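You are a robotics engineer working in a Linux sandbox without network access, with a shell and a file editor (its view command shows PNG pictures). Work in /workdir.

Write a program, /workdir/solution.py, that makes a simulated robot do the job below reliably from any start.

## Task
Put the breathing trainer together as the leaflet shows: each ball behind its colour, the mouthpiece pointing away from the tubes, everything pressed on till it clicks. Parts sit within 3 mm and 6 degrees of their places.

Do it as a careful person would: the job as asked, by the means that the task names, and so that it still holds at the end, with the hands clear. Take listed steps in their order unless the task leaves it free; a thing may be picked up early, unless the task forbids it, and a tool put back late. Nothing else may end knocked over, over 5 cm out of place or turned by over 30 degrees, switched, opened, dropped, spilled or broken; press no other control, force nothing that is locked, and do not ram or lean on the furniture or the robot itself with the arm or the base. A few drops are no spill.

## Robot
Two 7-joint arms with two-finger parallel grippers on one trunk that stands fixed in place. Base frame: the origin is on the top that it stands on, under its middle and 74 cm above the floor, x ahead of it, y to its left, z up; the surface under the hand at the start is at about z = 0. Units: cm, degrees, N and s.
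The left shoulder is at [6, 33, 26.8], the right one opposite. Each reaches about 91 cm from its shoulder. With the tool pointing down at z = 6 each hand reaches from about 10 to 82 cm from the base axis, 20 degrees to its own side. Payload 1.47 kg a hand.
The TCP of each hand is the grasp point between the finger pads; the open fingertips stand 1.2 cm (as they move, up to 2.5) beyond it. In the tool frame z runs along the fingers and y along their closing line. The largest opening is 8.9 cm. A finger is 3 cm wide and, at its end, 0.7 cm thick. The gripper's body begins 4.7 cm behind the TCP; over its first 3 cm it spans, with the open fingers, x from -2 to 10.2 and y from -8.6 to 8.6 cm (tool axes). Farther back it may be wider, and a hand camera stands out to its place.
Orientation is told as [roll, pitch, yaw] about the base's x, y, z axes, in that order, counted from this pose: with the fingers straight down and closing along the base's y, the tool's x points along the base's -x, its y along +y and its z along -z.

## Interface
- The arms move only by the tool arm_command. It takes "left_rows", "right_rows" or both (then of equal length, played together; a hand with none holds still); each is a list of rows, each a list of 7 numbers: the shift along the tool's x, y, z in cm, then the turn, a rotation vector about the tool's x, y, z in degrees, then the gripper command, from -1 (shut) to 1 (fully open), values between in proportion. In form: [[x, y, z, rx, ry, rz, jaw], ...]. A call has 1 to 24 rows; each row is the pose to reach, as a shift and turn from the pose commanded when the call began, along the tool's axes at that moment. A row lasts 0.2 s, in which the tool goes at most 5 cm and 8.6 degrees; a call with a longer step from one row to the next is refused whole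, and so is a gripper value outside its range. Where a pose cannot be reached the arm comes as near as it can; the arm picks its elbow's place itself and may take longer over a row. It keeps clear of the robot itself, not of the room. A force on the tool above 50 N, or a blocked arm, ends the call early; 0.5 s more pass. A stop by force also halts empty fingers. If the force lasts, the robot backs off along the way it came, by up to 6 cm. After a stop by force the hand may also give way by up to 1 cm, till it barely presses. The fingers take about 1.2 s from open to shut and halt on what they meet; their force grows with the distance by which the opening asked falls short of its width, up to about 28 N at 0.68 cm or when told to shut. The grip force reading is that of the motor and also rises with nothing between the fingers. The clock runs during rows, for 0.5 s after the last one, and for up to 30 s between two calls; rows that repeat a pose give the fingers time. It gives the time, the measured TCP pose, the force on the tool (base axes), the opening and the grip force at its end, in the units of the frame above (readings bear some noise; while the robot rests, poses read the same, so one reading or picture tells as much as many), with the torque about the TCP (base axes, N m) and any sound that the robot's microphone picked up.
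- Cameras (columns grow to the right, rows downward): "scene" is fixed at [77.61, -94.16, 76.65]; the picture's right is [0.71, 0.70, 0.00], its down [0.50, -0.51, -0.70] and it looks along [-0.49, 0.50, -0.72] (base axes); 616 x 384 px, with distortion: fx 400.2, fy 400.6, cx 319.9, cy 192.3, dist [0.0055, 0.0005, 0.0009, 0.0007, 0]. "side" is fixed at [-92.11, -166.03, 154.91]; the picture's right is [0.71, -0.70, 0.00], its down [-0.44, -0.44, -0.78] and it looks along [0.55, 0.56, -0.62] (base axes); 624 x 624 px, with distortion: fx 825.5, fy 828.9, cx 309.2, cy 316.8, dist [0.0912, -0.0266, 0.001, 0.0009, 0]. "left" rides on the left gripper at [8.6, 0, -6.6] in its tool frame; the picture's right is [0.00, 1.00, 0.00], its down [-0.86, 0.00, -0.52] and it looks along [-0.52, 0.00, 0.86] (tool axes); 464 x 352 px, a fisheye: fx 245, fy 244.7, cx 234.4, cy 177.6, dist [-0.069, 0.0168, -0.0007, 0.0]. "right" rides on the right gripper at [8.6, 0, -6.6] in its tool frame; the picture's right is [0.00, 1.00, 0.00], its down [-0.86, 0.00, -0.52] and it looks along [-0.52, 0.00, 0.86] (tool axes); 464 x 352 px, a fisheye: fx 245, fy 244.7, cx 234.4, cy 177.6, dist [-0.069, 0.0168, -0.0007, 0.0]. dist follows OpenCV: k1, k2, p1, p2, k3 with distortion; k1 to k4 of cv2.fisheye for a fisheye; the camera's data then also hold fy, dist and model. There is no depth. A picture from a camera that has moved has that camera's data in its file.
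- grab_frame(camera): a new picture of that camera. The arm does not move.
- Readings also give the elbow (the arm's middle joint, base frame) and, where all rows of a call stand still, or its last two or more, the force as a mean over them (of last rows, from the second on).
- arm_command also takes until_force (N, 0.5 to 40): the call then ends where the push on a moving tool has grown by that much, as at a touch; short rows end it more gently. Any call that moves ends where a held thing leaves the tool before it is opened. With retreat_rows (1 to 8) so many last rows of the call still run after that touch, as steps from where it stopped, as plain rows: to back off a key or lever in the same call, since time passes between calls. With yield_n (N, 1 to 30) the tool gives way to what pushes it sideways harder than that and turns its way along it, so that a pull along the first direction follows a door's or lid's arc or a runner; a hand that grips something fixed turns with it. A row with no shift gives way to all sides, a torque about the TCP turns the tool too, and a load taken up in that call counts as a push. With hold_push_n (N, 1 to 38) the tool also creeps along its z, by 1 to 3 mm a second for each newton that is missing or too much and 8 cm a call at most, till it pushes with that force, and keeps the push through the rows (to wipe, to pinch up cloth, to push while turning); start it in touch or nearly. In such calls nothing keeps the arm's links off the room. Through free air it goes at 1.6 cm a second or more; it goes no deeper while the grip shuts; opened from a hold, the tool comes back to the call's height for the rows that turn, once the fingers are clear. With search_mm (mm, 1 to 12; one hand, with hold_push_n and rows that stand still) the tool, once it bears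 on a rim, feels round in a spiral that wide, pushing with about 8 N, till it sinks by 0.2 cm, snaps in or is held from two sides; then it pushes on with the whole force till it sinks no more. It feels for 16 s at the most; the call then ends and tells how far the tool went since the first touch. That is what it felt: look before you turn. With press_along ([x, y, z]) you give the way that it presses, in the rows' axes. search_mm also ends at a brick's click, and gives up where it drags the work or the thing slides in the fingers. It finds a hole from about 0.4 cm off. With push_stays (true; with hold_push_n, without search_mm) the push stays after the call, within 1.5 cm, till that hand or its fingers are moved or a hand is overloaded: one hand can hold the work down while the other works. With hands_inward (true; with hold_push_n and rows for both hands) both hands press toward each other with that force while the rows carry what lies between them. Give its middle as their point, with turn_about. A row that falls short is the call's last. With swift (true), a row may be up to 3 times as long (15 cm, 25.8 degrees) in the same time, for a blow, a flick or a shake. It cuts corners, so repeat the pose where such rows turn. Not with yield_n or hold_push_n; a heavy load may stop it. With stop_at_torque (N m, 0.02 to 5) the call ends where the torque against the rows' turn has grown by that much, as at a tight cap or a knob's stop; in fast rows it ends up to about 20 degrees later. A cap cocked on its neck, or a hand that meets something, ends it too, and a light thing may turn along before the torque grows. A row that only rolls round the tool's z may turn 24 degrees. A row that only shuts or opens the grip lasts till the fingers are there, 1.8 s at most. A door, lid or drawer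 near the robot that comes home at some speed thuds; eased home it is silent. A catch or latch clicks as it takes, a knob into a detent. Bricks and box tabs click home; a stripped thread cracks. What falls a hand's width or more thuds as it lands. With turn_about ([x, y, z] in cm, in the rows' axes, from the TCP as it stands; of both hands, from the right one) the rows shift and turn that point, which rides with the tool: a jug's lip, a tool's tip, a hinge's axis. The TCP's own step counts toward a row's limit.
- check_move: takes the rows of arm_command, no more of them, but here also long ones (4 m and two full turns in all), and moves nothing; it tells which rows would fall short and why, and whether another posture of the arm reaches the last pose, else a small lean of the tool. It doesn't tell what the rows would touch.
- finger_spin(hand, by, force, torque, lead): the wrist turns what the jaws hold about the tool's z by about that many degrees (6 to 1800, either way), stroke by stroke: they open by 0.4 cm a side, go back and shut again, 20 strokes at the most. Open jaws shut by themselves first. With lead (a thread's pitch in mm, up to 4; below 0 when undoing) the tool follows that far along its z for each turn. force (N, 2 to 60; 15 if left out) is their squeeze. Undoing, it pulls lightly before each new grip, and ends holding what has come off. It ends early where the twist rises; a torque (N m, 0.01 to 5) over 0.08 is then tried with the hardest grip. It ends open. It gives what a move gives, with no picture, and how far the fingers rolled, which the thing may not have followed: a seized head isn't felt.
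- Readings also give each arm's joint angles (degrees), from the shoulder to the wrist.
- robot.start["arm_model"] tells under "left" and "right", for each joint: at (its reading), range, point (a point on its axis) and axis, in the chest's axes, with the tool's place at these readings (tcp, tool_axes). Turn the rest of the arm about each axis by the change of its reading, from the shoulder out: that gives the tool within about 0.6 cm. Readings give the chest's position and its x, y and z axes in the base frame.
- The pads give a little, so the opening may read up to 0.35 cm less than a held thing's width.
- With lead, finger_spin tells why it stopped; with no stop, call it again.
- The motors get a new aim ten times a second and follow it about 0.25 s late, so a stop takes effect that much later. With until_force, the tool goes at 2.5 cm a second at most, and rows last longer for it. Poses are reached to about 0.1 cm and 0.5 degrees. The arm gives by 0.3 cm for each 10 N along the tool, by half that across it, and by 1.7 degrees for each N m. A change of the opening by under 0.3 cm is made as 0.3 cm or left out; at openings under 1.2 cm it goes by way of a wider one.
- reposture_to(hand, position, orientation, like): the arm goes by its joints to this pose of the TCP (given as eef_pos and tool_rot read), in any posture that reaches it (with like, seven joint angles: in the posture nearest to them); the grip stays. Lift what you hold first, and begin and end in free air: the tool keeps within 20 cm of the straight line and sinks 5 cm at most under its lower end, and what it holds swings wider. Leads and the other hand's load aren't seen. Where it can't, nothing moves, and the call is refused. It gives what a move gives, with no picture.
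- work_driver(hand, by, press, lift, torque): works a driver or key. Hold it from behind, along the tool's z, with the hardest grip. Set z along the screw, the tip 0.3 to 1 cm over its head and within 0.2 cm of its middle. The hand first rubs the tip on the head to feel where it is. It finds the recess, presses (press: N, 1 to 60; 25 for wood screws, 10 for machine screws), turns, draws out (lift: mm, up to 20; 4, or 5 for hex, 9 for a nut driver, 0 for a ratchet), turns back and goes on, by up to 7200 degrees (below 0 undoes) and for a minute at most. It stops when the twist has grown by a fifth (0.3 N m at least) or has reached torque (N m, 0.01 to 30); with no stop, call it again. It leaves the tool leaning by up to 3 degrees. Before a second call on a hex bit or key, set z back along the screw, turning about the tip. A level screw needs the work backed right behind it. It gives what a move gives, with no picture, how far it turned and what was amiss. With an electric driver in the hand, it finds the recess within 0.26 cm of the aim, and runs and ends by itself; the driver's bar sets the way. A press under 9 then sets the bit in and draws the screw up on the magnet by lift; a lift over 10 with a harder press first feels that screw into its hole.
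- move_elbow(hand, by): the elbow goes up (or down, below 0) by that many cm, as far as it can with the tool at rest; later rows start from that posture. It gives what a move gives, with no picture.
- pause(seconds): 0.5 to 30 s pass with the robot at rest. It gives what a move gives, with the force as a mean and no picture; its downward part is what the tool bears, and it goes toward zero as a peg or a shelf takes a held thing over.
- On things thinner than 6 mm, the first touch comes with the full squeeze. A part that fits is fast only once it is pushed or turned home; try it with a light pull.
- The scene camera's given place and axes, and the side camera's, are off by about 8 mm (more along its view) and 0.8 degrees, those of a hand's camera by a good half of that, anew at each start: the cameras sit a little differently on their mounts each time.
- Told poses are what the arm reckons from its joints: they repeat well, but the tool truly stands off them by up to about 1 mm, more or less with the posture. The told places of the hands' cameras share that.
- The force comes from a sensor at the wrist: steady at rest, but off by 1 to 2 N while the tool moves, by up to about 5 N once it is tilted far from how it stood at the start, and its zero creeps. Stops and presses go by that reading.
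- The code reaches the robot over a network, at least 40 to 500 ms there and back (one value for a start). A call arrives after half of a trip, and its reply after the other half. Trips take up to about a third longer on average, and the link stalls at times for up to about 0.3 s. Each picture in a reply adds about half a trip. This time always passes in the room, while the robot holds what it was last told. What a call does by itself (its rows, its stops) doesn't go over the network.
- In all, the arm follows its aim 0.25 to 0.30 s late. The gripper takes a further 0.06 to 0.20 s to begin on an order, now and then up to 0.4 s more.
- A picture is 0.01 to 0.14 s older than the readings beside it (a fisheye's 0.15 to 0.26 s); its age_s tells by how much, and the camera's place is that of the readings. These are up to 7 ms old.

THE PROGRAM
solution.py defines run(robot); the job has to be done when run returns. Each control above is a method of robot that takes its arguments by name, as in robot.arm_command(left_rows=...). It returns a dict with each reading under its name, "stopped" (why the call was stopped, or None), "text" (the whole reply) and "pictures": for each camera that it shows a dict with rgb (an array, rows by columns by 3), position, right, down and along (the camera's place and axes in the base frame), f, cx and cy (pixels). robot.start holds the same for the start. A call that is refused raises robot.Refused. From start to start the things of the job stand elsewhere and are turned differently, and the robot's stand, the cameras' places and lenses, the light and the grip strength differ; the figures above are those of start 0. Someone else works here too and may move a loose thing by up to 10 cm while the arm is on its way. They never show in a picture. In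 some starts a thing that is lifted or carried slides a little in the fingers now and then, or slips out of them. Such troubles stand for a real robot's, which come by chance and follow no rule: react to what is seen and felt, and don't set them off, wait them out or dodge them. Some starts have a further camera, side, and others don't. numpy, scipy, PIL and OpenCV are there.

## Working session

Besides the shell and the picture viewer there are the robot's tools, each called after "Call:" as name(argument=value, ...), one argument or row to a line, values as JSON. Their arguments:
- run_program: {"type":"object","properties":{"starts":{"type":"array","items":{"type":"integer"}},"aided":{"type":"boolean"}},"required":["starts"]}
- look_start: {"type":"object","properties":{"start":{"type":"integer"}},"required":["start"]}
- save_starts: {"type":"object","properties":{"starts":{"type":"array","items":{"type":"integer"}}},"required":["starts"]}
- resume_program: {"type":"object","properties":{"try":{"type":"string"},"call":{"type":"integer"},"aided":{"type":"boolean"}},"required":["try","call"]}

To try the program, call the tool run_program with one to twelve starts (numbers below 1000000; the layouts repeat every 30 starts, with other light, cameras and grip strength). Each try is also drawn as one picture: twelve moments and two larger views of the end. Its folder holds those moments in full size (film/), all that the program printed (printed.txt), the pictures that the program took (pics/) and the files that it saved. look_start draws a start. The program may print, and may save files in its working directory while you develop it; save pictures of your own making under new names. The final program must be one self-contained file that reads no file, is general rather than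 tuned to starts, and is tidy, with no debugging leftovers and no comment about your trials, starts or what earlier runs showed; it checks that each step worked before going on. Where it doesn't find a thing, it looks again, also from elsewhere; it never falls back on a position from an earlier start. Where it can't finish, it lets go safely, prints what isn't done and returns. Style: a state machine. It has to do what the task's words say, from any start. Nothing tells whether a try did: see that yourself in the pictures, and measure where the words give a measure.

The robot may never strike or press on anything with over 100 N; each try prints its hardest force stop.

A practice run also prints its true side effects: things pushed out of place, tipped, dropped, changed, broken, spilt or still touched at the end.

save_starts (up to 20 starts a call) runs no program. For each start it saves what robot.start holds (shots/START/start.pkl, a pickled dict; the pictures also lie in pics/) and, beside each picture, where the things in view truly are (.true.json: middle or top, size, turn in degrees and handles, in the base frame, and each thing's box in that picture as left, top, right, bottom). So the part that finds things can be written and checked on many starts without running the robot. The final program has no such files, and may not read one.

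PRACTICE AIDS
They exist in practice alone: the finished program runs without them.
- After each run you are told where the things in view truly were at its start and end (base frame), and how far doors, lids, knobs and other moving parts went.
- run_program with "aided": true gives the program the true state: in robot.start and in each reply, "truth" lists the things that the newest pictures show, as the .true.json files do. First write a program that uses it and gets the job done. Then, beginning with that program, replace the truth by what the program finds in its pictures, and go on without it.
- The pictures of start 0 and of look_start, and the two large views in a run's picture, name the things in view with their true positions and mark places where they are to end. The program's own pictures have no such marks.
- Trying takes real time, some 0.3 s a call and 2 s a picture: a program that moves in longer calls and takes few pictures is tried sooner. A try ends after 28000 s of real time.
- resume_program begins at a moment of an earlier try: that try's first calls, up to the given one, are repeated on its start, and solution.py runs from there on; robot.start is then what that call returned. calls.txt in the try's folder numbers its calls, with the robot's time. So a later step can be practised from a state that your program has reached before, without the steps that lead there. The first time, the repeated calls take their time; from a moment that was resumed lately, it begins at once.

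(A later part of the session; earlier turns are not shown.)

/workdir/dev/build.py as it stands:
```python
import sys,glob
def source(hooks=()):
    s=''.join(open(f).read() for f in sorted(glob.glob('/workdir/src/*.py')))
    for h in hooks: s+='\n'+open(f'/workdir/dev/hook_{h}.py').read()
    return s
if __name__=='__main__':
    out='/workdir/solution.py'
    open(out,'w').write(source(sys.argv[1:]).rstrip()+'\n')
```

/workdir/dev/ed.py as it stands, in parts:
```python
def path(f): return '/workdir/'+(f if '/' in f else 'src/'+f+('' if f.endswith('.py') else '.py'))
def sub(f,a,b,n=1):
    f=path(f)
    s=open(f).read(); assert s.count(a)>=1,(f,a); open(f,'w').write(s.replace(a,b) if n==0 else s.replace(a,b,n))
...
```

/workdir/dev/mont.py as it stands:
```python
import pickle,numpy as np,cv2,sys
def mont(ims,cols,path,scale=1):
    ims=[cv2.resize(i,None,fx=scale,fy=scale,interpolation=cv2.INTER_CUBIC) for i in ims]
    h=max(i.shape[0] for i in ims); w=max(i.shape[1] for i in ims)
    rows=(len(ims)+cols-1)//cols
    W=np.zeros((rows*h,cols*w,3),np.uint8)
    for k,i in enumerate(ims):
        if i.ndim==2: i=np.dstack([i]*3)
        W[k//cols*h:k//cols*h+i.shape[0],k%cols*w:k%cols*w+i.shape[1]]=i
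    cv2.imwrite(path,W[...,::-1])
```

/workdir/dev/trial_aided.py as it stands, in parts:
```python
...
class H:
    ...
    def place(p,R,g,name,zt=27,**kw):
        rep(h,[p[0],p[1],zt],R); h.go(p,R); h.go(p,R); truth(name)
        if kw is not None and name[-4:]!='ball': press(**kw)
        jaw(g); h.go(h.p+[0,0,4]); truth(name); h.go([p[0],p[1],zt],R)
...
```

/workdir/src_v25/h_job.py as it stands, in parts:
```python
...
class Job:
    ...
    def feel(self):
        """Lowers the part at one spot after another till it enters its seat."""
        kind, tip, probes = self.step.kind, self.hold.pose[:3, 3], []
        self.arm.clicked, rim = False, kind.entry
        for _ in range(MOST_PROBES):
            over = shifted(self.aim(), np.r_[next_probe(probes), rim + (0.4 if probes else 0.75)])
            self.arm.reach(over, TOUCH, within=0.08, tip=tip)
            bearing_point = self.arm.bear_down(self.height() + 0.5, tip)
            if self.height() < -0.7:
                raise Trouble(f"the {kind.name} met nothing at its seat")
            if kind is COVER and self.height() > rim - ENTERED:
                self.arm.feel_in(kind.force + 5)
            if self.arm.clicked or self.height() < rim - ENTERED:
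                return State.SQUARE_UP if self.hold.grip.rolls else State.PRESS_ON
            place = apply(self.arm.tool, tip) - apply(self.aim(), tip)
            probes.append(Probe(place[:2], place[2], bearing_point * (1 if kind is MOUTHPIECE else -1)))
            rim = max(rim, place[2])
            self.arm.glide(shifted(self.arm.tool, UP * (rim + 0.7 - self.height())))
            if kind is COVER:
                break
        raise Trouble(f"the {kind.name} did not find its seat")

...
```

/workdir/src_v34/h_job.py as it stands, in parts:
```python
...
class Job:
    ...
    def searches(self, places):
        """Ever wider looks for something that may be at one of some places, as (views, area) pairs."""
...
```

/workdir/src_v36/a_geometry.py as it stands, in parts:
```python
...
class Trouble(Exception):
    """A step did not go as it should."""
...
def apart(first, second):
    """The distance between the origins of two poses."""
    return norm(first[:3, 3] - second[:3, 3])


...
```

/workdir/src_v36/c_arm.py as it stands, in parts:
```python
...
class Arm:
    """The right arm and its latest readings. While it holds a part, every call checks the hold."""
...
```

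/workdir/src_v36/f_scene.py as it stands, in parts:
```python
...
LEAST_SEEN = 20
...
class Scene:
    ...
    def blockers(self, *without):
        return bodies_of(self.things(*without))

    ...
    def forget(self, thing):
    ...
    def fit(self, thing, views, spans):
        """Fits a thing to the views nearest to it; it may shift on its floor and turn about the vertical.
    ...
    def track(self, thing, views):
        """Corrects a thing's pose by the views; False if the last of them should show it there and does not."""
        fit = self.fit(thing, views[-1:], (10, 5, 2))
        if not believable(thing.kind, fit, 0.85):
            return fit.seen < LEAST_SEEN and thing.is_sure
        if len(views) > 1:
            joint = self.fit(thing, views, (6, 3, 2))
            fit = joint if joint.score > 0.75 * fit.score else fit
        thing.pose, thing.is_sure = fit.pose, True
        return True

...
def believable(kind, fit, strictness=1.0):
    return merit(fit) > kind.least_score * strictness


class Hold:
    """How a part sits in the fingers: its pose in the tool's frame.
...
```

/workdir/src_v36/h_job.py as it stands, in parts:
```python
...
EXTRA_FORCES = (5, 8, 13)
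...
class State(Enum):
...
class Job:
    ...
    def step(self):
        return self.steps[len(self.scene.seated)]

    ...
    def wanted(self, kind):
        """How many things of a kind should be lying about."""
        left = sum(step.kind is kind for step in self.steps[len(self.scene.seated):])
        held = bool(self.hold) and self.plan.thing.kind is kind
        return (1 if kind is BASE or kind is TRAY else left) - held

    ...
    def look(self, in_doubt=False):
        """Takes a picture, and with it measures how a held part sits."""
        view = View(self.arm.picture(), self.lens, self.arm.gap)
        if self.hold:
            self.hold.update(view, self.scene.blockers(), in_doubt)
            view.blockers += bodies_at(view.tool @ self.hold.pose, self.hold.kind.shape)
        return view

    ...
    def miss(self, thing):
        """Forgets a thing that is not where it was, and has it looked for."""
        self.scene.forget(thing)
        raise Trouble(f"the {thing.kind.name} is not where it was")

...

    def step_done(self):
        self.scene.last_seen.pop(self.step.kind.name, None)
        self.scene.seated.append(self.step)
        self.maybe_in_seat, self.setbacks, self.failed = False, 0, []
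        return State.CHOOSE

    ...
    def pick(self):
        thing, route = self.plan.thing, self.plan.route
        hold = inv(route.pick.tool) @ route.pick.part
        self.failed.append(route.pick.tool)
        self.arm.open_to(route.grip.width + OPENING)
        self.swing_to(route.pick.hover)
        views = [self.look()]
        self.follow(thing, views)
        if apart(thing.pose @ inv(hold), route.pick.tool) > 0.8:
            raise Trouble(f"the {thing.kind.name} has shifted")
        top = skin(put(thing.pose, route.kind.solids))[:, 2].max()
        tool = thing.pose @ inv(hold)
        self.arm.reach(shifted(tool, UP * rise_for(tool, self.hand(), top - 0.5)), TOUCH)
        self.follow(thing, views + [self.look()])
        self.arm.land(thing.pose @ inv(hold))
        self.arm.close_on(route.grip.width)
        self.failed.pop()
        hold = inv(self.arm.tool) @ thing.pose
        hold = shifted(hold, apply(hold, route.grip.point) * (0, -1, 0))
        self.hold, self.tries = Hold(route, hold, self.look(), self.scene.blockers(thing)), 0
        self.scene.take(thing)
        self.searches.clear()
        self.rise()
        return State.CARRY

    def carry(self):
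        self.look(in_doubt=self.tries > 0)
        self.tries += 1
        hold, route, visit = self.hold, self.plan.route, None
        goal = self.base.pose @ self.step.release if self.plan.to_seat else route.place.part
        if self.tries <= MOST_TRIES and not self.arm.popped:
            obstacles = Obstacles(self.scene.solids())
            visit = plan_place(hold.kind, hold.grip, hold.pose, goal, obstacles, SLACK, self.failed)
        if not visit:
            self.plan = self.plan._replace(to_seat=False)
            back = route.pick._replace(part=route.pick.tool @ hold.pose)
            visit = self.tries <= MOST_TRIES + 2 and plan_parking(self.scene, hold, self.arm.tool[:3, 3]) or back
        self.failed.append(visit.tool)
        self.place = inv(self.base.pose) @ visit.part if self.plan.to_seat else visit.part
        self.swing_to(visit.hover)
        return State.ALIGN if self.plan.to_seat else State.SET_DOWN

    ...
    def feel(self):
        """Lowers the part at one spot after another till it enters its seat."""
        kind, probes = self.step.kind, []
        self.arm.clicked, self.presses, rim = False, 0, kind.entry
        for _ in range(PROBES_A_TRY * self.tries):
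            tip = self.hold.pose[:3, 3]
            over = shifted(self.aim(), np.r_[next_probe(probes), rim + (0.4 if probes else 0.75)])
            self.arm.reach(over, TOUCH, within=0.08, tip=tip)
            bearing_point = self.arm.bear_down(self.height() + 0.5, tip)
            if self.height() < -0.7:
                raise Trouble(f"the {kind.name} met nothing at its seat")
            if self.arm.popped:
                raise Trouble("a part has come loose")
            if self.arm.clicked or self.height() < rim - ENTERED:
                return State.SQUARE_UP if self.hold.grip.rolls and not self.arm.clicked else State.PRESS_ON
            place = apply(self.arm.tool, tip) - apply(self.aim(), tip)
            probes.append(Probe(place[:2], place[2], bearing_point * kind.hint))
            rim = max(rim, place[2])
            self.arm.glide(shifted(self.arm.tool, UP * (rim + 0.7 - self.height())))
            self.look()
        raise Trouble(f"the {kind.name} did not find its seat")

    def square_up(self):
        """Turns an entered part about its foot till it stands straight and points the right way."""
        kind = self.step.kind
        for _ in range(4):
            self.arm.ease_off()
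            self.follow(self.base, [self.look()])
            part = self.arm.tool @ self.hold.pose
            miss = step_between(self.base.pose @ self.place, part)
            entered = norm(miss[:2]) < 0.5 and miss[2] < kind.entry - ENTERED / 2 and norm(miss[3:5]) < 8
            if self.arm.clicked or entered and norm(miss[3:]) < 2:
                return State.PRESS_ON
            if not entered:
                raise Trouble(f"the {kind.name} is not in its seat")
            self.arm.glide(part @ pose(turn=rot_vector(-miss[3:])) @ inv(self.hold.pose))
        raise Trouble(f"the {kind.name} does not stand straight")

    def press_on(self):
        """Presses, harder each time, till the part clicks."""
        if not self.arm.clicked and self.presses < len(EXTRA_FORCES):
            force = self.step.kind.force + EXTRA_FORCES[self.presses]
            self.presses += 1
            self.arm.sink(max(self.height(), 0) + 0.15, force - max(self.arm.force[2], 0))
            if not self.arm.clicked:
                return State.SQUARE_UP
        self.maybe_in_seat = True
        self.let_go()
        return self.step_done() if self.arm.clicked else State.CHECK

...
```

```bash
cd /workdir; grep -n -B9 -A1 "call 288 tool" runs/039_start69/log.txt | cut -c1-170; sed -n '/^def calls/,/^def /p;/^def views_of/,/^def /p' dev/vis.py; sed -n '1,/^def likely_poses/p' src/d_vision.py
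```

```text
137-   spot tube 1 views [1.00 1.00 1.00 1.00 0.73]  ['err [0.14 -0.05 -0.05] tilt 90.0/90']
138-CHOOSE call 275 t None cpu 113
139-VERIFY call 275 t None cpu 113
140-   spot tube 3 views [0.70 0.61 0.60 0.48 0.28]  []
141-   study tube True 3 views [0.68 0.63 0.61 0.59 0.37]  err [0.11 -0.04 -0.05] tilt 90.2/90
142-CHOOSE call 284 t None cpu 115
143-   plan ('tube', False, 'lean 11>12 cost 23.8', '[9.24 -4.56 1.37]', '[30.12 -4.02 1.35]')
144-PICK call 284 t None cpu 125
145-   track tube False 0.32/131 err [0.11 -0.04 -0.05] tilt 90.2/90
146:   !! Trouble the tube is not where it was | call 288 tool [8.82 -3.80 19.19] gap 4.41 None None
147-RECOVER call 288 t None cpu 125
def calls(run):
    f=open(f'/workdir/runs/{run}/calls.pkl','rb'); C=[]
    while True:
        try: C.append(pickle.load(f))
        except EOFError: return C
def views_of(run):
def views_of(run):
    """{call number: view}"""
    C=calls(run); lens=Lens(C[0]); txt=open(f'/workdir/runs/{run}/log.txt').read()
    m=re.search(r'lens \[(.*?)\] \[(.*?)\]',txt)
    if m: lens.offset=small_move(np.array(m[1].split(),float)); lens.cast=np.array(m[2].split(),float)
    V={}; gap=8.9
    for n,c in enumerate(C[1:],1):
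        if isinstance(c[2],str): continue
        gap=c[2].get('right_finger_gap',gap)
        if c[0]=='grab_frame':
            v=V[n]=View(c[2]['pictures']['right'],lens,gap); v.truth=c[2].get('truth'); v.gap=gap; v.n=n; v.run=run
    return V
# ---------------------------------------------------------------- pictures and fitting shapes to them

# How to get a channel from a white-balanced picture, the least step at an edge, and the least value inside it.
Channel = namedtuple("Channel", "formula step inside", defaults=(-np.inf,))
CHANNELS = {
    "blue": Channel(lambda r, g, b: b - r, 0.10, 0.15),
    "tint": Channel(lambda r, g, b: (b - r).clip(-0.02, 0.16), 0.025),
    "ink": Channel(lambda r, g, b: 0.85 * b - 1.15 * r, 0.035),
    "shade": Channel(lambda r, g, b: -(r + g) / 2, 0.06),
    "red": Channel(lambda r, g, b: r - g - 1.5 * (g - b).clip(0), 0.10, 0.15),
    "orange": Channel(lambda r, g, b: np.minimum(2 * (r - g) - (g - b).clip(0), 2.5 * (g - b)), 0.10, 0.12),
    "yellow": Channel(lambda r, g, b: np.minimum(g - b - 0.6 * (r - g).clip(0), r - b), 0.07, 0.10),
    "green": Channel(lambda r, g, b: g - np.maximum(r, b), 0.06, 0.08),
    "paint": Channel(lambda r, g, b: np.maximum(r, g) - b, 0.12),
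    "band": Channel(lambda r, g, b: g - r, 0.04),
    "white": Channel(lambda r, g, b: np.minimum(np.minimum(r, g), b), 0.10),
    "dark": Channel(lambda r, g, b: -b, 0.12),
}
SEEN_THROUGH_TUBES = ("ink", "red", "yellow", "green")
LOST_AGAINST_BLUE = ("tint", "ink")


class Lens:
    """What is learnt about the hand camera: its true seat on the mount, and its colour cast."""

    def __init__(self, start):
        self.mount = inv(tool_pose(start, "right")) @ told_camera(start["pictures"]["right"])
        self.offset = np.eye(4)
        self.cast = np.ones(3)


def told_camera(picture):
    axes = np.c_[picture["right"], picture["down"], picture["along"]]
    return pose(picture["position"], Rotation.from_matrix(axes).as_matrix())


class View:
    """A picture of the hand camera. Its blockers are the (pose, body) pairs of the hand."""

    def __init__(self, picture, lens, gap):
        self.picture, self.lens = picture, lens
        self.told = told_camera(picture)
        self.tool = self.told @ inv(lens.mount)
        self.blockers = [(self.tool, body) for body in hand_bodies(round(gap, 1))]
        lit = ndimage.binary_opening(picture["rgb"].max(axis=2) < 22, iterations=3, border_value=1) == 0
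        self.usable = ndimage.binary_erosion(lit, iterations=5).astype(np.float32)
        self.channels = {}

    @property
    def camera(self):
        return self.told @ self.lens.offset

    def channel(self, name):
        key = name, *self.lens.cast
        if key not in self.channels:
            rgb = (self.picture["rgb"] / self.lens.cast).astype(np.float32)
            rgb /= np.median(rgb[self.usable > 0].mean(axis=1))
            self.channels[key] = CHANNELS[name].formula(*rgb.transpose(2, 0, 1))
        return self.channels[key]

    def channel_without(self, name, blockers):
        """A channel in which the blockers that stand out in it are painted over like the table."""
        image = self.channel(name).copy()
        shade = float(np.median(image[self.usable > 0]))
        for frame, body in blockers:
            if body.stands_out_in(name):
                outline = self.pixels(apply(frame, np.vstack([*body.ends, sum(body.ends) / 2])))
                cv2.fillConvexPoly(image, cv2.convexHull(outline.round().astype(np.int32)), shade)
        return image

    def pixels(self, points, camera=None):
        x, y, z = np.moveaxis(apply(inv(self.camera if camera is None else camera), points), -1, 0)
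        aside = np.hypot(x, y) + 1e-9
        angle = np.minimum(np.arctan2(aside, z), 1.6)
        scale = angle * np.polyval([*self.picture["dist"][::-1], 1], angle ** 2) / aside
        return np.stack([self.picture["f"] * x * scale + self.picture["cx"],
                         self.picture["fy"] * y * scale + self.picture["cy"]], axis=-1)

    def shows(self, pixels):
        return read(self.usable, pixels) > 0.99


def read(image, pixels):
    """An image's values at some places between its pixels; 0 outside."""
    places = np.moveaxis(pixels, -1, 0)[::-1]
    return ndimage.map_coordinates(image, places, order=1, prefilter=False)


class Body:
    """A convex piece of a thing. With a channel, its outline is an edge to look for."""

    ridge = False

    def __init__(self, cloud, channel=None, clear=False):
        hull = ConvexHull(np.vstack(cloud))
        self.channel, self.clear = channel, clear
        self.planes = np.unique(hull.equations.round(5), axis=0)
        self.centre = hull.points[hull.vertices].mean(axis=0)
        self.size = norm(hull.points - self.centre, axis=1).max()
        face, corner = np.nonzero(hull.neighbors > np.arange(len(hull.neighbors))[:, None])
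        self.faces = hull.equations[face], hull.equations[hull.neighbors[face, corner]]
        self.ends = [hull.points[hull.simplices[face, (corner + k) % 3]] for k in (1, 2)]

    def stands_out_in(self, channel):
        return bool(channel) and (self.channel == channel or self.channel == "blue" and channel in LOST_AGAINST_BLUE)

    def edges(self, eye):
        """The two ends and the outward direction of each piece of the outline."""
        on_outline = (self.faces[0] @ np.r_[eye, 1] > 0) != (self.faces[1] @ np.r_[eye, 1] > 0)
        first, second = (ends[on_outline] for ends in self.ends)
        outward = unit(np.cross(second - first, first - eye))
        return first, second, outward * np.sign(((first - self.centre) * outward).sum(axis=1))[:, None]

    def met_at(self, eye, points, grown):
        """Where the rays from the eye to some points enter the body: 1 at the point, infinite if never."""
        rays = points - eye
        result = np.full(len(points), np.inf)
        near = norm(np.cross(unit(rays), self.centre - eye), axis=1) < self.size + 2 * abs(grown)
        if near.any():
            slope = rays[near] @ self.planes[:, :3].T + 1e-12
            crossing = (grown - self.planes @ np.r_[eye, 1]) / slope
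            enter = np.where(slope < 0, crossing, -np.inf).max(axis=1)
            leave = np.where(slope > 0, crossing, np.inf).min(axis=1)
            result[near] = np.where((enter < leave) & (leave > 0), enter, np.inf)
        return result


class Ring:
    """A loop on a thing: the rim of a flat "spot", a band's "top" or "bottom", a thin "line" or its near "arc"."""

    def __init__(self, style, channel, points):
        self.channel, self.ridge = channel, style in ("line", "arc")
        self.centre, self.points = points.mean(axis=0), points
        radial = unit(points - self.centre)
        axial = unit(np.cross(np.roll(radial, 1, axis=0), radial))
        self.outward = {"top": axial, "bottom": -axial}.get(style, radial)
        self.facing = {"spot": axial, "line": None}.get(style, radial)
        self.least_facing = 0.4 if style in ("top", "bottom") else 0.2

    def edges(self, eye):
        seen = slice(None)
        if self.facing is not None:
            seen = (unit(eye - self.points) * self.facing).sum(axis=1) > self.least_facing
        return self.points[seen], np.roll(self.points, 1, axis=0)[seen], self.outward[seen]


def corners(xs, ys, zs):
    return np.array([(x, y, z) for x in xs for y in ys for z in zs], float)


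@lru_cache(maxsize=None)
def hand_bodies(gap):
    half, tip = gap / 2, tip_reach(gap)
    width = (-PAD_HALF_WIDTH, PAD_HALF_WIDTH)
    bodies = [Body([corners((-2.2, 2.2), (-5, 5), (-4.7, -9))])]
    for side in (1, -1):
        root = corners(width, (side * half, side * (half + 1.8)), (tip - 3.8,))
        bodies.append(Body([root, corners(width, (side * half, side * (half + 0.8)), (tip,))]))
        bodies.append(Body([root, corners(width, (side * 0.8, side * (4.9 + 0.81 * half)), (-3.2 - 0.67 * half, -8))]))
    return bodies


def unblocked(eye, points, blockers, channel=None, grown=0.15):
    """Which points are neither hidden by a blocker nor seen against one that looks alike."""
    free = np.ones(len(points), bool)
    for frame, body in blockers:
        blends = body.stands_out_in(channel)
        if blends or not (body.clear and channel in SEEN_THROUGH_TUBES):
            to_body = inv(frame)
            met = body.met_at(apply(to_body, eye), apply(to_body, points), grown)
            free &= met > (1e9 if blends else 1 - 2 * abs(grown) / norm(points - eye, axis=1))
    return free


def bodies_at(frame, shape):
    return [(frame, piece) for piece in shape if isinstance(piece, Body)]


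def edge_points(piece, shape, eye, spacing):
    """Points on a piece's edge as seen from the eye, a given angle apart, with the ways along and out."""
    first, second, outward = piece.edges(eye)
    if not len(first):
        return first, second, outward
    lengths = np.r_[0, norm(unit(first - eye) - unit(second - eye), axis=1).cumsum()]
    count = int(np.clip(lengths[-1] / spacing, 10, 120))
    along = np.interp((np.arange(count) + 0.5) / count * lengths[-1], lengths, np.arange(len(lengths)))
    index = along.astype(int)
    direction = second[index] - first[index]
    points = first[index] + direction * (along - index)[:, None]
    own = [pair for pair in bodies_at(np.eye(4), shape) if pair[1] is not piece]
    keep = unblocked(eye, points, own, piece.channel, -0.04 if isinstance(piece, Ring) else 0.03)
    return points[keep], unit(direction)[keep], outward[index][keep]


def edge_samples(piece, shape, frame, view, blockers):
    """Points on a piece's edge that the view shows: in the thing's frame, in the picture, and their normals."""
    eye = view.camera[:3, 3]
    points, direction, outward = edge_points(piece, shape, apply(inv(frame), eye), 0.01)
    here, ahead, outside = view.pixels(apply(frame, [points, points + 0.01 * direction, points + 0.01 * outward]))
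    normals = unit((ahead - here)[:, ::-1] * (1, -1))
    normals *= np.where(((outside - here) * normals).sum(axis=1) < 0, -1, 1)[:, None]
    keep = view.shows(here) & unblocked(eye, apply(frame, points), view.blockers + blockers, piece.channel)
    return points[keep], here[keep], normals[keep]


def edge_offsets(view, piece, pixels, normals, span):
    """How far along each normal the edge lies in the picture; NaN where there is none."""
    steps = np.arange(-span - 4, span + 4.1, 0.5)
    profiles = read(view.channel(piece.channel), pixels[:, None] + normals[:, None] * steps[:, None])
    if piece.ridge:
        smooth = ndimage.gaussian_filter1d(profiles, 1.8, axis=1, mode="nearest")
        flanks = np.roll(smooth, 7, axis=1), np.roll(smooth, -7, axis=1)
        is_line = smooth - np.maximum(*flanks) > 0.3 * (smooth - np.minimum(*flanks))
        response = (smooth - sum(flanks) / 2) * np.where(ndimage.maximum_filter1d(is_line, 3, axis=1), 1.5, 0)
    else:
        response = -ndimage.gaussian_filter1d(profiles, 1.6, axis=1, order=1, mode="nearest") * 5
    before, middle, after = response[:, 7:-9], response[:, 8:-8], response[:, 9:-7]
    peaks = (middle >= before) & (middle > after) & (middle > CHANNELS[piece.channel].step)
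    peaks &= profiles[:, 4:-12] > CHANNELS[piece.channel].inside
    best = np.argmax(peaks * middle * (1 - 0.6 * (steps[8:-8] / span) ** 2), axis=1)
    before, middle, after, found = (a[np.arange(len(best)), best] for a in (before, middle, after, peaks))
    fraction = 0.25 * (before - after) / np.minimum(before - 2 * middle + after, -1e-9)
    return np.where(found, steps[8:-8][best] + fraction, np.nan)


def small_move(values):
    return pose(values[:3], rot_vector(values[3:]))


# score: the share of the expected edges that were found in place; seen: how many points were tried.
Fit = namedtuple("Fit", "pose score seen")


def fit_shape(shape, guess, views, freedom, blockers=(), spans=(8, 4, 2), pivot=None, calibrate=False):
    """Moves a shape till its edges lie on those in the views.

    freedom tells how far it is expected to shift along and turn about the pivot's axes.
    With calibrate, the camera's seat on its mount is corrected as well.
    """
    if pivot is None:
        pivot = pose(apply(guess, shape[0].centre))
    if not views:
        return Fit(guess, 0.0, 0)
    lens = views[0].lens
    spread = np.r_[freedom, np.array([0.4, 0.4, 0.4, 0.5, 0.5, 0.5]) * calibrate]
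    scales = np.diag(spread)[:, spread > 0]
    values, first_offset = np.zeros(scales.shape[1]), lens.offset

    def poses(values):
        change = scales @ values
        return pivot @ small_move(change[:6]) @ inv(pivot) @ guess, first_offset @ small_move(change[6:])

    def misses(values):
        frame, offset = poses(values)
        return np.concatenate([((view.pixels(apply(frame, points), view.told @ offset) - found) * normals).sum(axis=1)
                               for view, points, found, normals in matches])

    for span in spans:
        frame, matches, owners = poses(values)[0], [], []
        for view in views:
            parts = []
            for number, piece in enumerate(shape):
                if piece.channel:
                    points, pixels, normals = edge_samples(piece, shape, frame, view, list(blockers))
                    if len(points):
                        offsets = edge_offsets(view, piece, pixels, normals, span)
                        parts.append((points, pixels + normals * offsets[:, None], normals))
                        owners += [number] * len(points)
            if parts:
                matches.append((view, *map(np.vstack, zip(*parts))))
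        if len(owners) < 8:
            return Fit(guess, 0.0, 0)
        for _ in range(3):
            miss = misses(values)
            slopes = np.nan_to_num([(misses(values + 1e-3 * e) - miss) * 1e3 for e in np.eye(len(values))]).T
            miss = np.nan_to_num(miss)
            weighted = slopes.T / (1 + (4 * miss / span) ** 2)
            values = values - np.linalg.solve(weighted @ slopes + np.eye(len(values)), weighted @ miss + values)
        lens.offset = poses(values)[1]
    ranges = np.concatenate([norm(apply(frame, points) - view.camera[:3, 3], axis=1) for view, points, _, _ in matches])
    hits = np.bincount(owners, np.nan_to_num(abs(misses(values)), nan=9) < np.maximum(1.0, 20 / ranges))
    tried = np.bincount(owners).clip(1e-9)
    score = np.exp(np.average(np.log(0.15 + hits / tried), weights=np.sqrt(tried))) - 0.15
    return Fit(poses(values)[0], score, len(owners))


class Grid:
    """Square cells over a part of the table."""

    def __init__(self, low, high, cell):
        self.cell = cell
        self.x, self.y = np.meshgrid(np.arange(low[0], high[0], cell), np.arange(low[1], high[1], cell), indexing="ij")

    def points(self, z=0.0):
        return np.dstack([self.x, self.y, np.full(self.x.shape, z)])

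    def sample(self, values, points):
        """The values of the cells at some points."""
        return read(values, (points[..., 1::-1] - (self.y[0, 0], self.x[0, 0])) / self.cell)

    def project(self, view, image, z):
        """An image laid on the level plane at a height, and how well the view shows each cell."""
        points, eye = self.points(z), view.camera[:3, 3]
        pixels = view.pixels(points)
        shown = view.shows(pixels)
        shown[shown] = unblocked(eye, points[shown], view.blockers)
        return read(image, pixels), shown * (30 / norm(points - eye, axis=2)) ** 4

    def contrast(self, image, inner, outers, enough):
        """For a stencil at each cell: the share of its inner points that stand out from their outer ones."""
        steps = np.round(np.array([inner, *outers]) / self.cell).astype(int)
        edge, (rows, columns) = abs(steps).max(), image.shape
        padded = np.pad(image, edge, mode="edge")
        total = np.zeros(image.shape, np.float32)
        for group in steps.transpose(1, 0, 2) + edge:
            inside, *outside = (padded[i:i + rows, j:j + columns] for i, j in group)
            total += (inside - np.maximum(outside[0], outside[-1])).clip(-enough / 4, enough)
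        return total / (enough * len(inner))

    def peaks(self, scores, count, least):
        """The (x, y, layer) of the highest separate peaks in a stack of score maps."""
        best = scores.max(axis=0)
        rows, columns = np.nonzero((best == ndimage.maximum_filter(best, int(3 / self.cell))) & (best > least))
        order = np.argsort(-best[rows, columns])[:count]
        return [(self.x[i, j], self.y[i, j], scores[:, i, j].argmax()) for i, j in zip(rows[order], columns[order])]


def likely_poses(shape, rest, floor, views, blockers, area):
```

```bash
cd /workdir/dev; cat > /tmp/e1.py <<'E'
import sys; sys.path.insert(0,'/workdir/dev')
from ed import *
sub('h_job','''        """Forgets a thing that is not where it was, and has it looked for."""
        self.scene.forget(thing)
''','''        """Forgets a thing that is not where it was, and has it looked for. A false find counts as no setback."""
        self.scene.forget(thing)
        if thing.is_sure:
            self.searches.pop(thing.kind.name, None)
        else:
            self.setbacks -= 1
''')
sub('h_job','''    def step_done(self):''','''    def put_off_step(self):
        """Moves the present step behind the others for the same kind of part."""
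        now = len(self.scene.seated)
        self.steps.insert(now + self.wanted(self.step.kind), self.steps.pop(now))

    def step_done(self):''')
sub('h_job','''        self.hold, self.tries = Hold(route, hold, self.look(), self.scene.blockers(thing)), 0
''','''        self.hold = Hold(route, hold, self.look(), self.scene.blockers(thing))
        self.tries = self.presses = 0
''')
sub('h_job','''    def carry(self):
        self.look(in_doubt=self.tries > 0)
        self.tries += 1
''','''    def carry(self):
        """Takes the held part over its place. One that was pressed in vain is offered another seat, if there is one."""
        self.look(in_doubt=self.tries > 0)
        if self.presses:
            self.put_off_step()
        self.tries, self.presses = self.tries + 1, 0
''')
sub('h_job','''        self.arm.clicked, self.presses, rim = False, 0, kind.entry
''','''        self.arm.clicked, rim = False, kind.entry
''')
sub('h_job','''        if not self.arm.clicked and self.presses < len(EXTRA_FORCES):
            force = self.step.kind.force + EXTRA_FORCES[self.presses]
''','''        kind = self.step.kind
        if not self.arm.clicked and self.presses < len(EXTRA_FORCES):
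            force = kind.force + EXTRA_FORCES[self.presses]
''')
sub('h_job','''                return State.SQUARE_UP
        self.maybe_in_seat = True
''','''                return State.SQUARE_UP
        if not self.arm.clicked and self.wanted(kind):
            raise Trouble(f"the {kind.name} does not click in this seat")
        self.maybe_in_seat = True
''')
sub('f_scene','''            return fit.seen < LEAST_SEEN and thing.is_sure
''','''            shows_faintly = believable(thing.kind, fit, 0.65) and apart(fit.pose, thing.pose) < 0.5
            return thing.is_sure and (shows_faintly or fit.seen < LEAST_SEEN)
''')
E
python3 /tmp/e1.py; grep -n "def put_off_step" -A4 ../src/h_job.py; cat ed.py; sed -n '/^def apart/,/^$/p' ../src/a_geometry.py
```

```text
186:    def put_off_step(self):
187-        """Moves the present step behind the others for the same kind of part."""
188-        now = len(self.scene.seated)
189-        self.steps.insert(now + self.wanted(self.step.kind), self.steps.pop(now))
190-
def path(f): return '/workdir/'+(f if '/' in f else 'src/'+f+('' if f.endswith('.py') else '.py'))
def sub(f,a,b,n=1):
    f=path(f)
    s=open(f).read(); assert s.count(a)>=1,(f,a); open(f,'w').write(s.replace(a,b) if n==0 else s.replace(a,b,n))
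def cut(f,a,b,new=''):
    f=path(f)
    s=open(f).read(); i=s.index(a); j=s.index(b,i) if b else len(s); open(f,'w').write(s[:i]+new+s[j:])
def apart(first, second):
    """The distance between the origins of two poses."""
    return norm(first[:3, 3] - second[:3, 3])
```

```bash
cd /workdir; cat dev/hook_drop.py; for d in 025_start107 027_start119 027_start120 028_start143 028_start154 033_start155 034_start125 034_start185 037_start31; do grep -B12 "slipped" runs/$d/log.txt | grep -E "slipped|plan \(" | sed -E "s/.*plan \('([a-z ]*)'.*/\1/; s/.*call ([0-9]*) tool (\[[^]]*\]).*/ \1 \2/" | tr '\n' ' '; echo $d; done
```

```text
# practice only: lets each part go once on its first lift, to exercise the recovery
DROP=('tube','ball','cover','filter','mouthpiece')
_rise=Job.rise; DROPPED=set(); RNG=np.random.default_rng(int(time.time()*1000)%100000)
def rise_and_drop(s):
    if sys._getframe(1).f_code.co_name=='pick' and s.plan.thing.kind is not BASE and s.step.name not in DROPPED and s.step.kind.name.split()[-1] in DROP:
        DROPPED.add(s.step.name); h=RNG.uniform(6,16); L('   DROP',s.step.kind.name,'%.0f'%h,f2(s.plan.thing.centre))
        s.arm.glide(shifted(s.arm.tool,UP*h)); w=s.arm.held_width
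        s.arm.open_to(w+0.9); s.arm.jaw=-1.0; s.arm.held_width=w; s.arm._command([[0,0,0,0,0,0,-1.0]]*2)
    _rise(s)
Job.rise=rise_and_drop
_give=Job.give_up; _find=Job.find
def find_once(s):
    try: return _find(s)
    except Trouble: s.setbacks=99; raise
Job.find=find_once
def skip(s):
    if not s.steps or len(s.scene.seated)==len(s.steps) or not s.scene.of_kind(BASE): return _give(s)
    st=s.step; L('   LOST',st.name); _give(s)
    s.steps=[o for o in s.steps if o is not st and not (st.kind is TUBE and o.kind.form=='ball' and norm((o.seat-st.seat)[:2,3])<.1) and not (st.kind is FILTER and o.kind is MOUTHPIECE)]
    s.maybe_in_seat,s.setbacks,s.failed=False,0,[]
    return State.CHOOSE
Job.give_up=skip
cover  239 [34.09 -73.55 18.78] mouthpiece  356 [11.15 -74.26 11.09] 025_start107
mouthpiece  393 [17.81 -63.26 13.54] 027_start119
cover  257 [45.55 -78.99 11.61] 027_start120
base base  63 [35.21 -35.90 18.53] 028_start143
cover  296 [43.84 -75.09 15.74] 028_start154
mouthpiece  391 [34.20 -41.71 9.97] 033_start155
cover  240 [38.36 -10.88 16.03] filter  302 [29.44 -27.77 19.26] filter  400 [29.83 -6.36 38.99] 034_start125
cover  232 [38.38 -11.16 15.58] cover  271 [35.84 -22.29 19.07] 034_start185
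tube  102 [33.97 -34.34 17.52] tube  125 [17.38 -48.32 27.55] 037_start31
```

```bash
cd /workdir; cat > dev/hook_noclick.py <<'E'
# practice only: the presses on the second tube's first seat are left out
_sink=Arm.sink; SKIPPED=[]
def weak(a,depth,force):
    if sys._getframe(1).f_code.co_name=='press_on' and len(JOB.scene.seated)==1 and len(SKIPPED)<3:
        SKIPPED.append(1); return True
    return _sink(a,depth,force)
Arm.sink=weak
E
python3 dev/build.py log noclick
```

```text
(no output)
```

Call:
run_program(
  starts=[31,49,69],
)

```text
start 31: the program ran to its end; ended at 675 s after 434 calls; force stops 0; side effects: none; picture: runs/040_start31/film.png
truly, at the start (base frame, cm): trainer base middle [15.2, -50.3, 6.9], turned -56.0 degrees; red ball middle [26.8, -30.6, 1.7], turned 151.0 degrees; yellow ball middle [32.6, -20.1, 1.7], turned 151.0 degrees; green ball middle [29.7, -25.4, 1.7], turned 151.0 degrees; clear tube middle [39.6, -24.0, 6.4], turned 151.0 degrees; clear tube middle [36.7, -29.3, 6.4], turned 151.0 degrees; clear tube middle [33.8, -34.5, 6.4], turned 151.0 degrees; trainer cover middle [33.4, -53.0, 0.9], turned 72.0 degrees; air filter middle [19.8, -63.8, 1.9], turned 168.0 degrees; mouthpiece middle [33.2, -72.8, 1.6], turned -99.0 degrees; red lead middle [38.4, -1.3, 0.2]; blue lead middle [38.5, -10.3, 0.2]; lead chart middle [59.1, 16.0, 8.9], turned -90.0 degrees; filter holder middle [27.0, -64.0, 0.5], turned -90.0 degrees; red plug middle [23.7, -3.6, 0.6], turned -90.0 degrees; red plug middle [23.7, 1.0, 0.6], turned -90.0 degrees
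truly, at the end (base frame, cm): trainer base middle [15.3, -50.2, 6.9], turned -57.0 degrees; red ball middle [14.6, -44.9, 2.7], turned 143.0 degrees; yellow ball middle [16.7, -48.0, 2.7], turned -37.0 degrees; green ball middle [18.7, -51.2, 2.7], turned 94.0 degrees; clear tube middle [18.8, -51.2, 7.4], turned 78.0 degrees; clear tube middle [14.7, -44.8, 7.4], turned 78.0 degrees; clear tube middle [16.7, -48.0, 7.4], turned 87.0 degrees; trainer cover middle [17.3, -48.9, 13.4], turned -57.0 degrees; air filter middle [15.5, -55.9, 3.5], turned 112.0 degrees; mouthpiece middle [14.6, -56.5, 6.0], turned -57.0 degrees; filter holder middle [27.0, -64.0, 0.5], turned -90.0 degrees; peg drainer middle [33.2, -27.3, 1.0], turned -119.0 degrees
pick: the part slipped out of the fingers
press_on: the tube does not click in this seat
pick: the part slipped out of the fingers
square_up: the mouthpiece is not in its seat
All steps are made.

start 49: the program ran to its end; ended at 705 s after 449 calls; force stops 0; side effects: none; picture: runs/040_start49/film.png
truly, at the start (base frame, cm): trainer base middle [23.5, -39.9, 6.9], turned -149.0 degrees; red ball middle [17.5, -23.7, 1.7], turned -163.0 degrees; yellow ball middle [13.8, -12.1, 1.7], turned -162.0 degrees; green ball middle [24.0, -24.4, 1.7], turned -74.0 degrees; clear tube middle [21.4, -9.7, 6.4], turned -162.0 degrees; clear tube middle [23.3, -15.4, 6.4], turned -162.0 degrees; clear tube middle [25.1, -21.1, 6.4], turned -162.0 degrees; trainer cover middle [38.4, -48.9, 0.9], turned 105.0 degrees; air filter middle [37.5, -36.9, 1.9], turned 158.0 degrees; mouthpiece middle [18.6, -55.1, 1.2], turned 56.0 degrees; blue lead middle [38.5, -0.3, 0.2]; leaflet middle [58.8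, -38.5, 13.3], turned -86.0 degrees; red lead middle [38.4, 8.7, 0.2]; filter holder middle [27.0, -54.0, 0.5], turned -90.0 degrees; blue plug middle [23.7, -2.6, 0.6], turned -90.0 degrees; blue plug middle [23.7, 2.0, 0.6], turned -90.0 degrees
truly, at the end (base frame, cm): trainer base middle [18.0, -66.1, 6.9], turned 0.0 degrees; red ball middle [13.1, -63.8, 2.7], turned 62.0 degrees; yellow ball middle [16.9, -63.8, 2.7], turned -7.0 degrees; green ball middle [20.8, -63.8, 2.7], turned -130.0 degrees; clear tube middle [16.9, -63.7, 7.4], turned -165.0 degrees; clear tube middle [20.7, -63.7, 7.4], turned 120.0 degrees; clear tube middle [13.1, -63.7, 7.4], turned -166.0 degrees; trainer cover middle [18.0, -63.7, 13.4], turned 0.0 degrees; air filter middle [22.8, -69.1, 3.5], turned 139.0 degrees; mouthpiece middle [22.8, -70.2, 6.0], turned 1.0 degrees; filter holder middle [27.0, -54.0, 0.5], turned -90.0 degrees
press_on: the tube does not click in this seat
align: the base or the red ball has shifted
All steps are made.

start 69: the program ran to its end; ended at 1068 s after 534 calls; force stops 0; side effects: none; picture: runs/040_start69/film.png
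truly, at the start (base frame, cm): trainer base middle [22.6, -32.0, 6.9], turned 85.0 degrees; red ball middle [16.5, -17.9, 1.7], turned -159.0 degrees; yellow ball middle [12.2, -6.7, 1.7], turned -159.0 degrees; green ball middle [14.7, -15.4, 1.7], turned -11.0 degrees; clear tube middle [19.7, -3.8, 6.4], turned -159.0 degrees; clear tube middle [21.8, -9.4, 6.4], turned -159.0 degrees; clear tube middle [24.0, -15.0, 6.4], turned -159.0 degrees; trainer cover middle [36.3, -60.5, 0.9], turned -17.0 degrees; air filter middle [33.0, -28.7, 1.9], turned 46.0 degrees; mouthpiece middle [20.1, -60.1, 1.6], turned -52.0 degrees; leaflet middle [53.1, -25.3, 13.3], turned -95.0 degrees; blue lead middle [33.5, 4.7, 0.2]; peg drainer middle [18.1, -10.9, 1.0], turned -69.0 degrees; blue plug middle [18.7, 2.4, 0.6], turned -90.0 degrees; red lead middle [33.4, 13.7, 0.2]; filter holder middle [22.0, -49.0, 0.5], turned -90.0 degrees
truly, at the end (base frame, cm): trainer base middle [22.8, -32.0, 6.9], turned 85.0 degrees; red ball middle [20.0, -36.7, 2.7], turned 87.0 degrees; yellow ball middle [20.4, -32.8, 2.7], turned -9.0 degrees; green ball middle [20.7, -29.0, 2.7], turned -5.0 degrees; clear tube middle [20.3, -32.9, 7.4], turned 159.0 degrees; clear tube middle [20.6, -29.1, 7.4], turned 25.0 degrees; clear tube middle [19.9, -36.6, 7.4], turned 83.0 degrees; trainer cover middle [20.4, -31.8, 13.4], turned 85.0 degrees; air filter middle [26.3, -27.4, 3.7], turned 97.0 degrees; mouthpiece middle [20.1, -60.1, 1.6], turned -52.0 degrees; peg drainer middle [18.6, -11.1, 1.0], turned -68.0 degrees; leaflet middle [53.3, -25.4, 13.3], turned -96.0 degrees; filter holder middle [22.0, -49.0, 0.5], turned -90.0 degrees; blue plug middle [18.7, 2.4, 0.6], turned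 -90.0 degrees; blue lead middle [33.5, 4.7, 0.2]; blue plug middle [18.7, 7.0, 0.6], turned -90.0 degrees
press_on: the tube does not click in this seat
push_home: the filter did not click home
push_home: the filter did not click home
push_home: the filter did not click home
push_home: the filter did not click home
push_home: the filter did not click home
push_home: the filter did not click home
push_home: the filter did not click home
push_home: the filter did not click home
push_home: the filter did not click home
push_home: the filter did not click home
push_home: the filter did not click home
Not done: filter, mouthpiece
```

```bash
cd /workdir; awk '/plan \(.filter/{f=1} f' runs/040_start69/log.txt | cut -c1-170 | sed -n 1,64p; grep -c . runs/040_start69/log.txt
```

```text
   plan ('filter', False, 'lean 31>21 cost 21.1', '[32.99 -28.74 4.50]', '[36.00 -22.31 3.10]')
PICK call 283 t None cpu 75
   track filter True 0.54/74 at [33.29 -28.46 2.58]
   track filter True 0.43/145 0.68/207 0.58/190 at [32.91 -28.75 1.93]
   closed 3.76 26.6 [-0.7, 0.4, -0.2]
   hold0 0.05/157 0.01 bias [0.00 0.00 0.00 0.00 0.00 0.00] at [33.16 -28.73 1.81]
CARRY call 296 t 558.3 cpu 76
   hold same 0.04 at [33.13 -28.74 17.85] n 298
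SET_DOWN call 300 t 565.4 cpu 76
   hold (1, 0.01) 0.47/140 saw [-0.40 0.00 -0.07 0.00 3.03 0.00]  gap 3.76 at [36.18 -24.03 17.98] n 302
   hold (1, 0.01) 0.51/140 saw [-0.39 0.00 -0.06 0.00 3.44 -0.00] SLID [-0.39 0.00 -0.06 0.00 3.44 -0.00] gap 3.76 at [36.07 -23.65 4.00] n 305
CHOOSE call 309 t 584.8 cpu 76
   plan ('filter', False, 'lean 40>31 cost 15.7', '[36.00 -22.31 3.10]', '[35.15 -25.48 0.71]')
PICK call 309 t 584.8 cpu 80
   track filter True 0.63/95 at [35.92 -24.28 1.97]
   track filter True 0.49/152 0.45/242 0.43/244 at [35.94 -24.27 1.98]
   closed 3.72 27.3 [0.2, -0.1, 0.0]
   hold0 0.31/123 0.34 bias [0.00 0.00 0.00 0.00 0.00 0.00] at [36.10 -24.41 1.91]
CARRY call 323 t 614.6 cpu 81
   hold same 0.34 at [36.13 -24.51 17.80] n 325
SET_DOWN call 326 t 617.9 cpu 81
   hold same 0.31 at [36.18 -24.01 17.82] n 328
   hold same 0.33 at [35.96 -24.03 3.88] n 331
CHOOSE call 335 t 637.1 cpu 81
   plan ('filter', False, 'lean 40>31 cost 16.0', '[36.01 -22.33 3.11]', '[35.15 -25.48 0.71]')
PICK call 335 t 637.1 cpu 86
   track filter True 0.62/93 at [36.13 -23.79 1.97]
   track filter True 0.52/154 0.45/243 0.42/243 at [36.11 -23.84 1.98]
   closed 3.72 27.2 [-0.1, 0.0, 0.2]
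   hold0 0.37/131 0.32 bias [0.00 0.00 0.00 0.00 0.00 0.00] at [36.29 -23.98 1.89]
CARRY call 348 t 664.7 cpu 86
   hold same 0.35 at [36.21 -24.00 17.93] n 350
SET_DOWN call 352 t 672.0 cpu 86
   hold same 0.42 at [36.13 -24.04 18.05] n 354
   hold same 0.41 at [36.13 -24.01 3.86] n 357
CHOOSE call 361 t 690.7 cpu 86
   plan ('filter', False, 'lean 31>24 cost 8.2', '[35.15 -25.48 0.71]', '[33.00 -21.00 0.00]')
PICK call 361 t 690.7 cpu 96
   track filter True 0.41/70 at [35.93 -24.12 1.81]
   track filter True 0.56/117 0.35/206 0.35/206 at [35.80 -24.10 1.81]
   closed 3.91 27.0 [-0.9, -0.3, -0.2]
   hold0 0.17/130 0.13 bias [0.00 0.00 0.00 0.00 0.00 0.00] at [36.03 -24.02 1.73]
CARRY call 375 t 725.8 cpu 96
   hold same 0.12 at [36.07 -24.00 17.77] n 377
SET_DOWN call 378 t 731.2 cpu 96
   hold same 0.17 at [33.19 -21.10 18.01] n 380
   hold same 0.20 at [33.21 -21.12 4.00] n 383
CHOOSE call 387 t 749.8 cpu 96
   plan ('filter', True, 'lean 22>22 cost 2.5', '[33.00 -21.00 0.00]', '[26.22 -27.41 1.55]')
PICK call 387 t 749.8 cpu 98
   track filter True 0.34/86 at [33.00 -21.00 1.92]
   track filter True 0.52/139 0.56/221 0.50/231 at [33.39 -21.19 1.92]
   closed 3.8 27.4 [-0.8, -0.5, -0.6]
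   hold0 0.54/150 0.61 bias [-0.33 -0.04 0.33 -0.34 0.47 0.14] at [33.58 -21.04 1.84]
CARRY call 401 t 778.2 cpu 98
   hold same 0.62 at [33.58 -21.04 17.85] n 403
ALIGN call 404 t 781.6 cpu 98
   hold (1, 0.48) 0.43/143 saw [-0.08 -0.00 0.06 -0.00 -0.63 -0.00]  gap 3.8 at [26.52 -27.39 17.85] n 406
   track base True 0.99/182 0.99/182 at [22.94 -31.96 6.85]
   hold same 0.50 at [26.58 -27.44 5.90] n 409
   track base True 0.99/144 0.99/326 0.99/325 at [22.97 -31.96 6.85]
FEEL call 409 t None cpu 99
   bear 0 short [0.09 0.04 0.23] cop [0.84 1.61] F [-2.7, 0.7, 8.9]  n 412
PRESS_ON call 412 t 798.7 cpu 99
362
```

View /workdir/runs/040_start69/film.png

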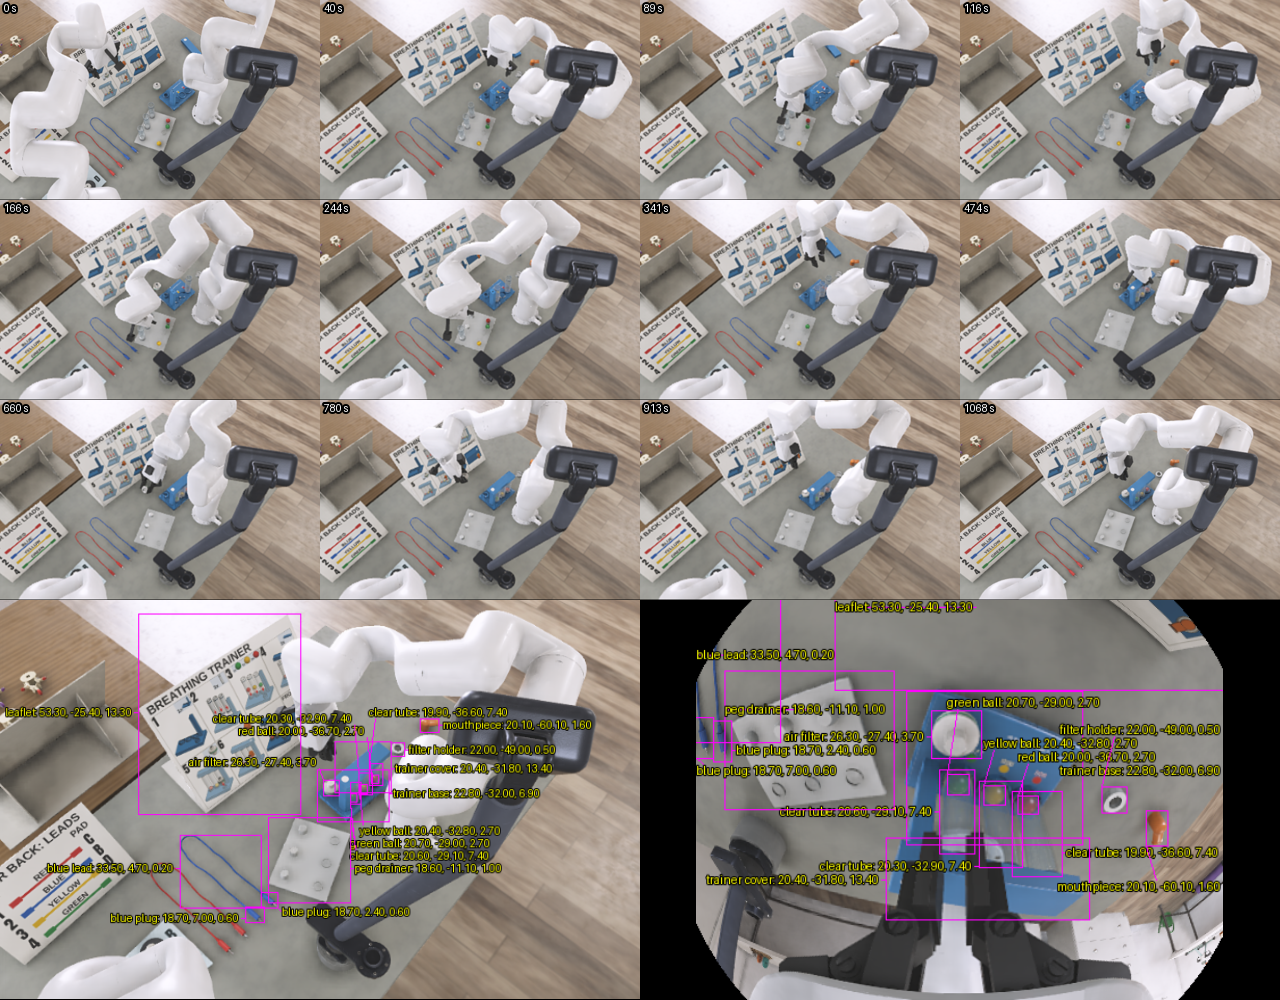

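```bash
cd /workdir; grep -n -E "filter|lens" runs/040_start69/log.txt | cut -c1-170 | sed -n 1,8p; grep -n -B3 "study filter" runs/040_start69/log.txt | cut -c1-150|head; sed -n '/^def mont/,$p' dev/mont.py; cat dev/t_study.py | head -40
```

```text
9:   spot filter 6 views [0.63 0.60 0.60 0.49 0.28]  ['at [33.11 -28.68 2.58]']
14:   lens [0.24 0.17 0.08 -0.28 0.50 -0.10] [1.03 1.02 0.95] at [22.74 -32.00 6.85] ['red ball', 'yellow ball', 'green ball']
180:   spot filter 3 views [0.86 0.82 0.77 0.76 0.24]  ['at [33.06 -28.67 1.92]']
181:   study filter True 3 views [0.87 0.87 0.87 0.86 0.86]  at [33.08 -28.67 2.58]
183:   plan ('filter', False, 'lean 31>21 cost 21.1', '[32.99 -28.74 4.50]', '[36.00 -22.31 3.10]')
185:   track filter True 0.54/74 at [33.29 -28.46 2.58]
186:   track filter True 0.43/145 0.68/207 0.58/190 at [32.91 -28.75 1.93]
195:   plan ('filter', False, 'lean 40>31 cost 15.7', '[36.00 -22.31 3.10]', '[35.15 -25.48 0.71]')
178-CHOOSE call 274 t 487.8 cpu 44
179-VERIFY call 274 t 487.8 cpu 44
180-   spot filter 3 views [0.86 0.82 0.77 0.76 0.24]  ['at [33.06 -28.67 1.92]']
181:   study filter True 3 views [0.87 0.87 0.87 0.86 0.86]  at [33.08 -28.67 2.58]
def mont(ims,cols,path,scale=1):
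    ims=[cv2.resize(i,None,fx=scale,fy=scale,interpolation=cv2.INTER_CUBIC) for i in ims]
    h=max(i.shape[0] for i in ims); w=max(i.shape[1] for i in ims)
    rows=(len(ims)+cols-1)//cols
    W=np.zeros((rows*h,cols*w,3),np.uint8)
    for k,i in enumerate(ims):
        if i.ndim==2: i=np.dstack([i]*3)
        W[k//cols*h:k//cols*h+i.shape[0],k%cols*w:k%cols*w+i.shape[1]]=i
    cv2.imwrite(path,W[...,::-1])
from vis import *
import time,sys
KN={'tube':'clear tube','cover':'trainer cover','filter':'air filter'}
KINDS={k.name:k for k in [TUBE,COVER,FILTER,MOUTHPIECE,*BALLS.values()]}
rng=np.random.default_rng(0)
for d in sorted(glob.glob(f'/workdir/runs/{sys.argv[1]}*')):
    run=d.split('/')[-1]; L=open(d+'/log.txt').read().split('\n'); V=None
    for i,l in enumerate(L):
        m=re.match(r'VERIFY call (\d+)',l)
        if not m: continue
        k=re.match(r'   spot ([a-z ]+) (\d) views',L[i+1])
        if not k or 'ball' in k[1]: continue
        V=V or views_of(run); vs=[V[n] for n in sorted(V) if n>int(m[1])][:int(k[2])]; kind=KINDS[k[1]]
        T=[t for v in vs for t in v.truth if t['name']==KN.get(k[1],k[1])]
        if not T: continue
        t=min(T,key=lambda t:norm(vs[0].pixels(np.array(t['centre']))-(232,130)))
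        sc=Scene(); th=Thing(kind,level(*(t['centre'][:2]+rng.normal(0,.4,2)),0,rng.uniform(0,360))@kind.rests[rng.integers(len(kind.rests))].pose); sc.loose.append(th)
        t0=time.time(); r=sc.study(th,vs)
        print(run,m[1],k[1],r,'tilt %.0f/%d'%(between(th.pose[:3,2],UP),t['tilt']),th.centre-t['centre'],'%.1fs'%(time.time()-t0))
```

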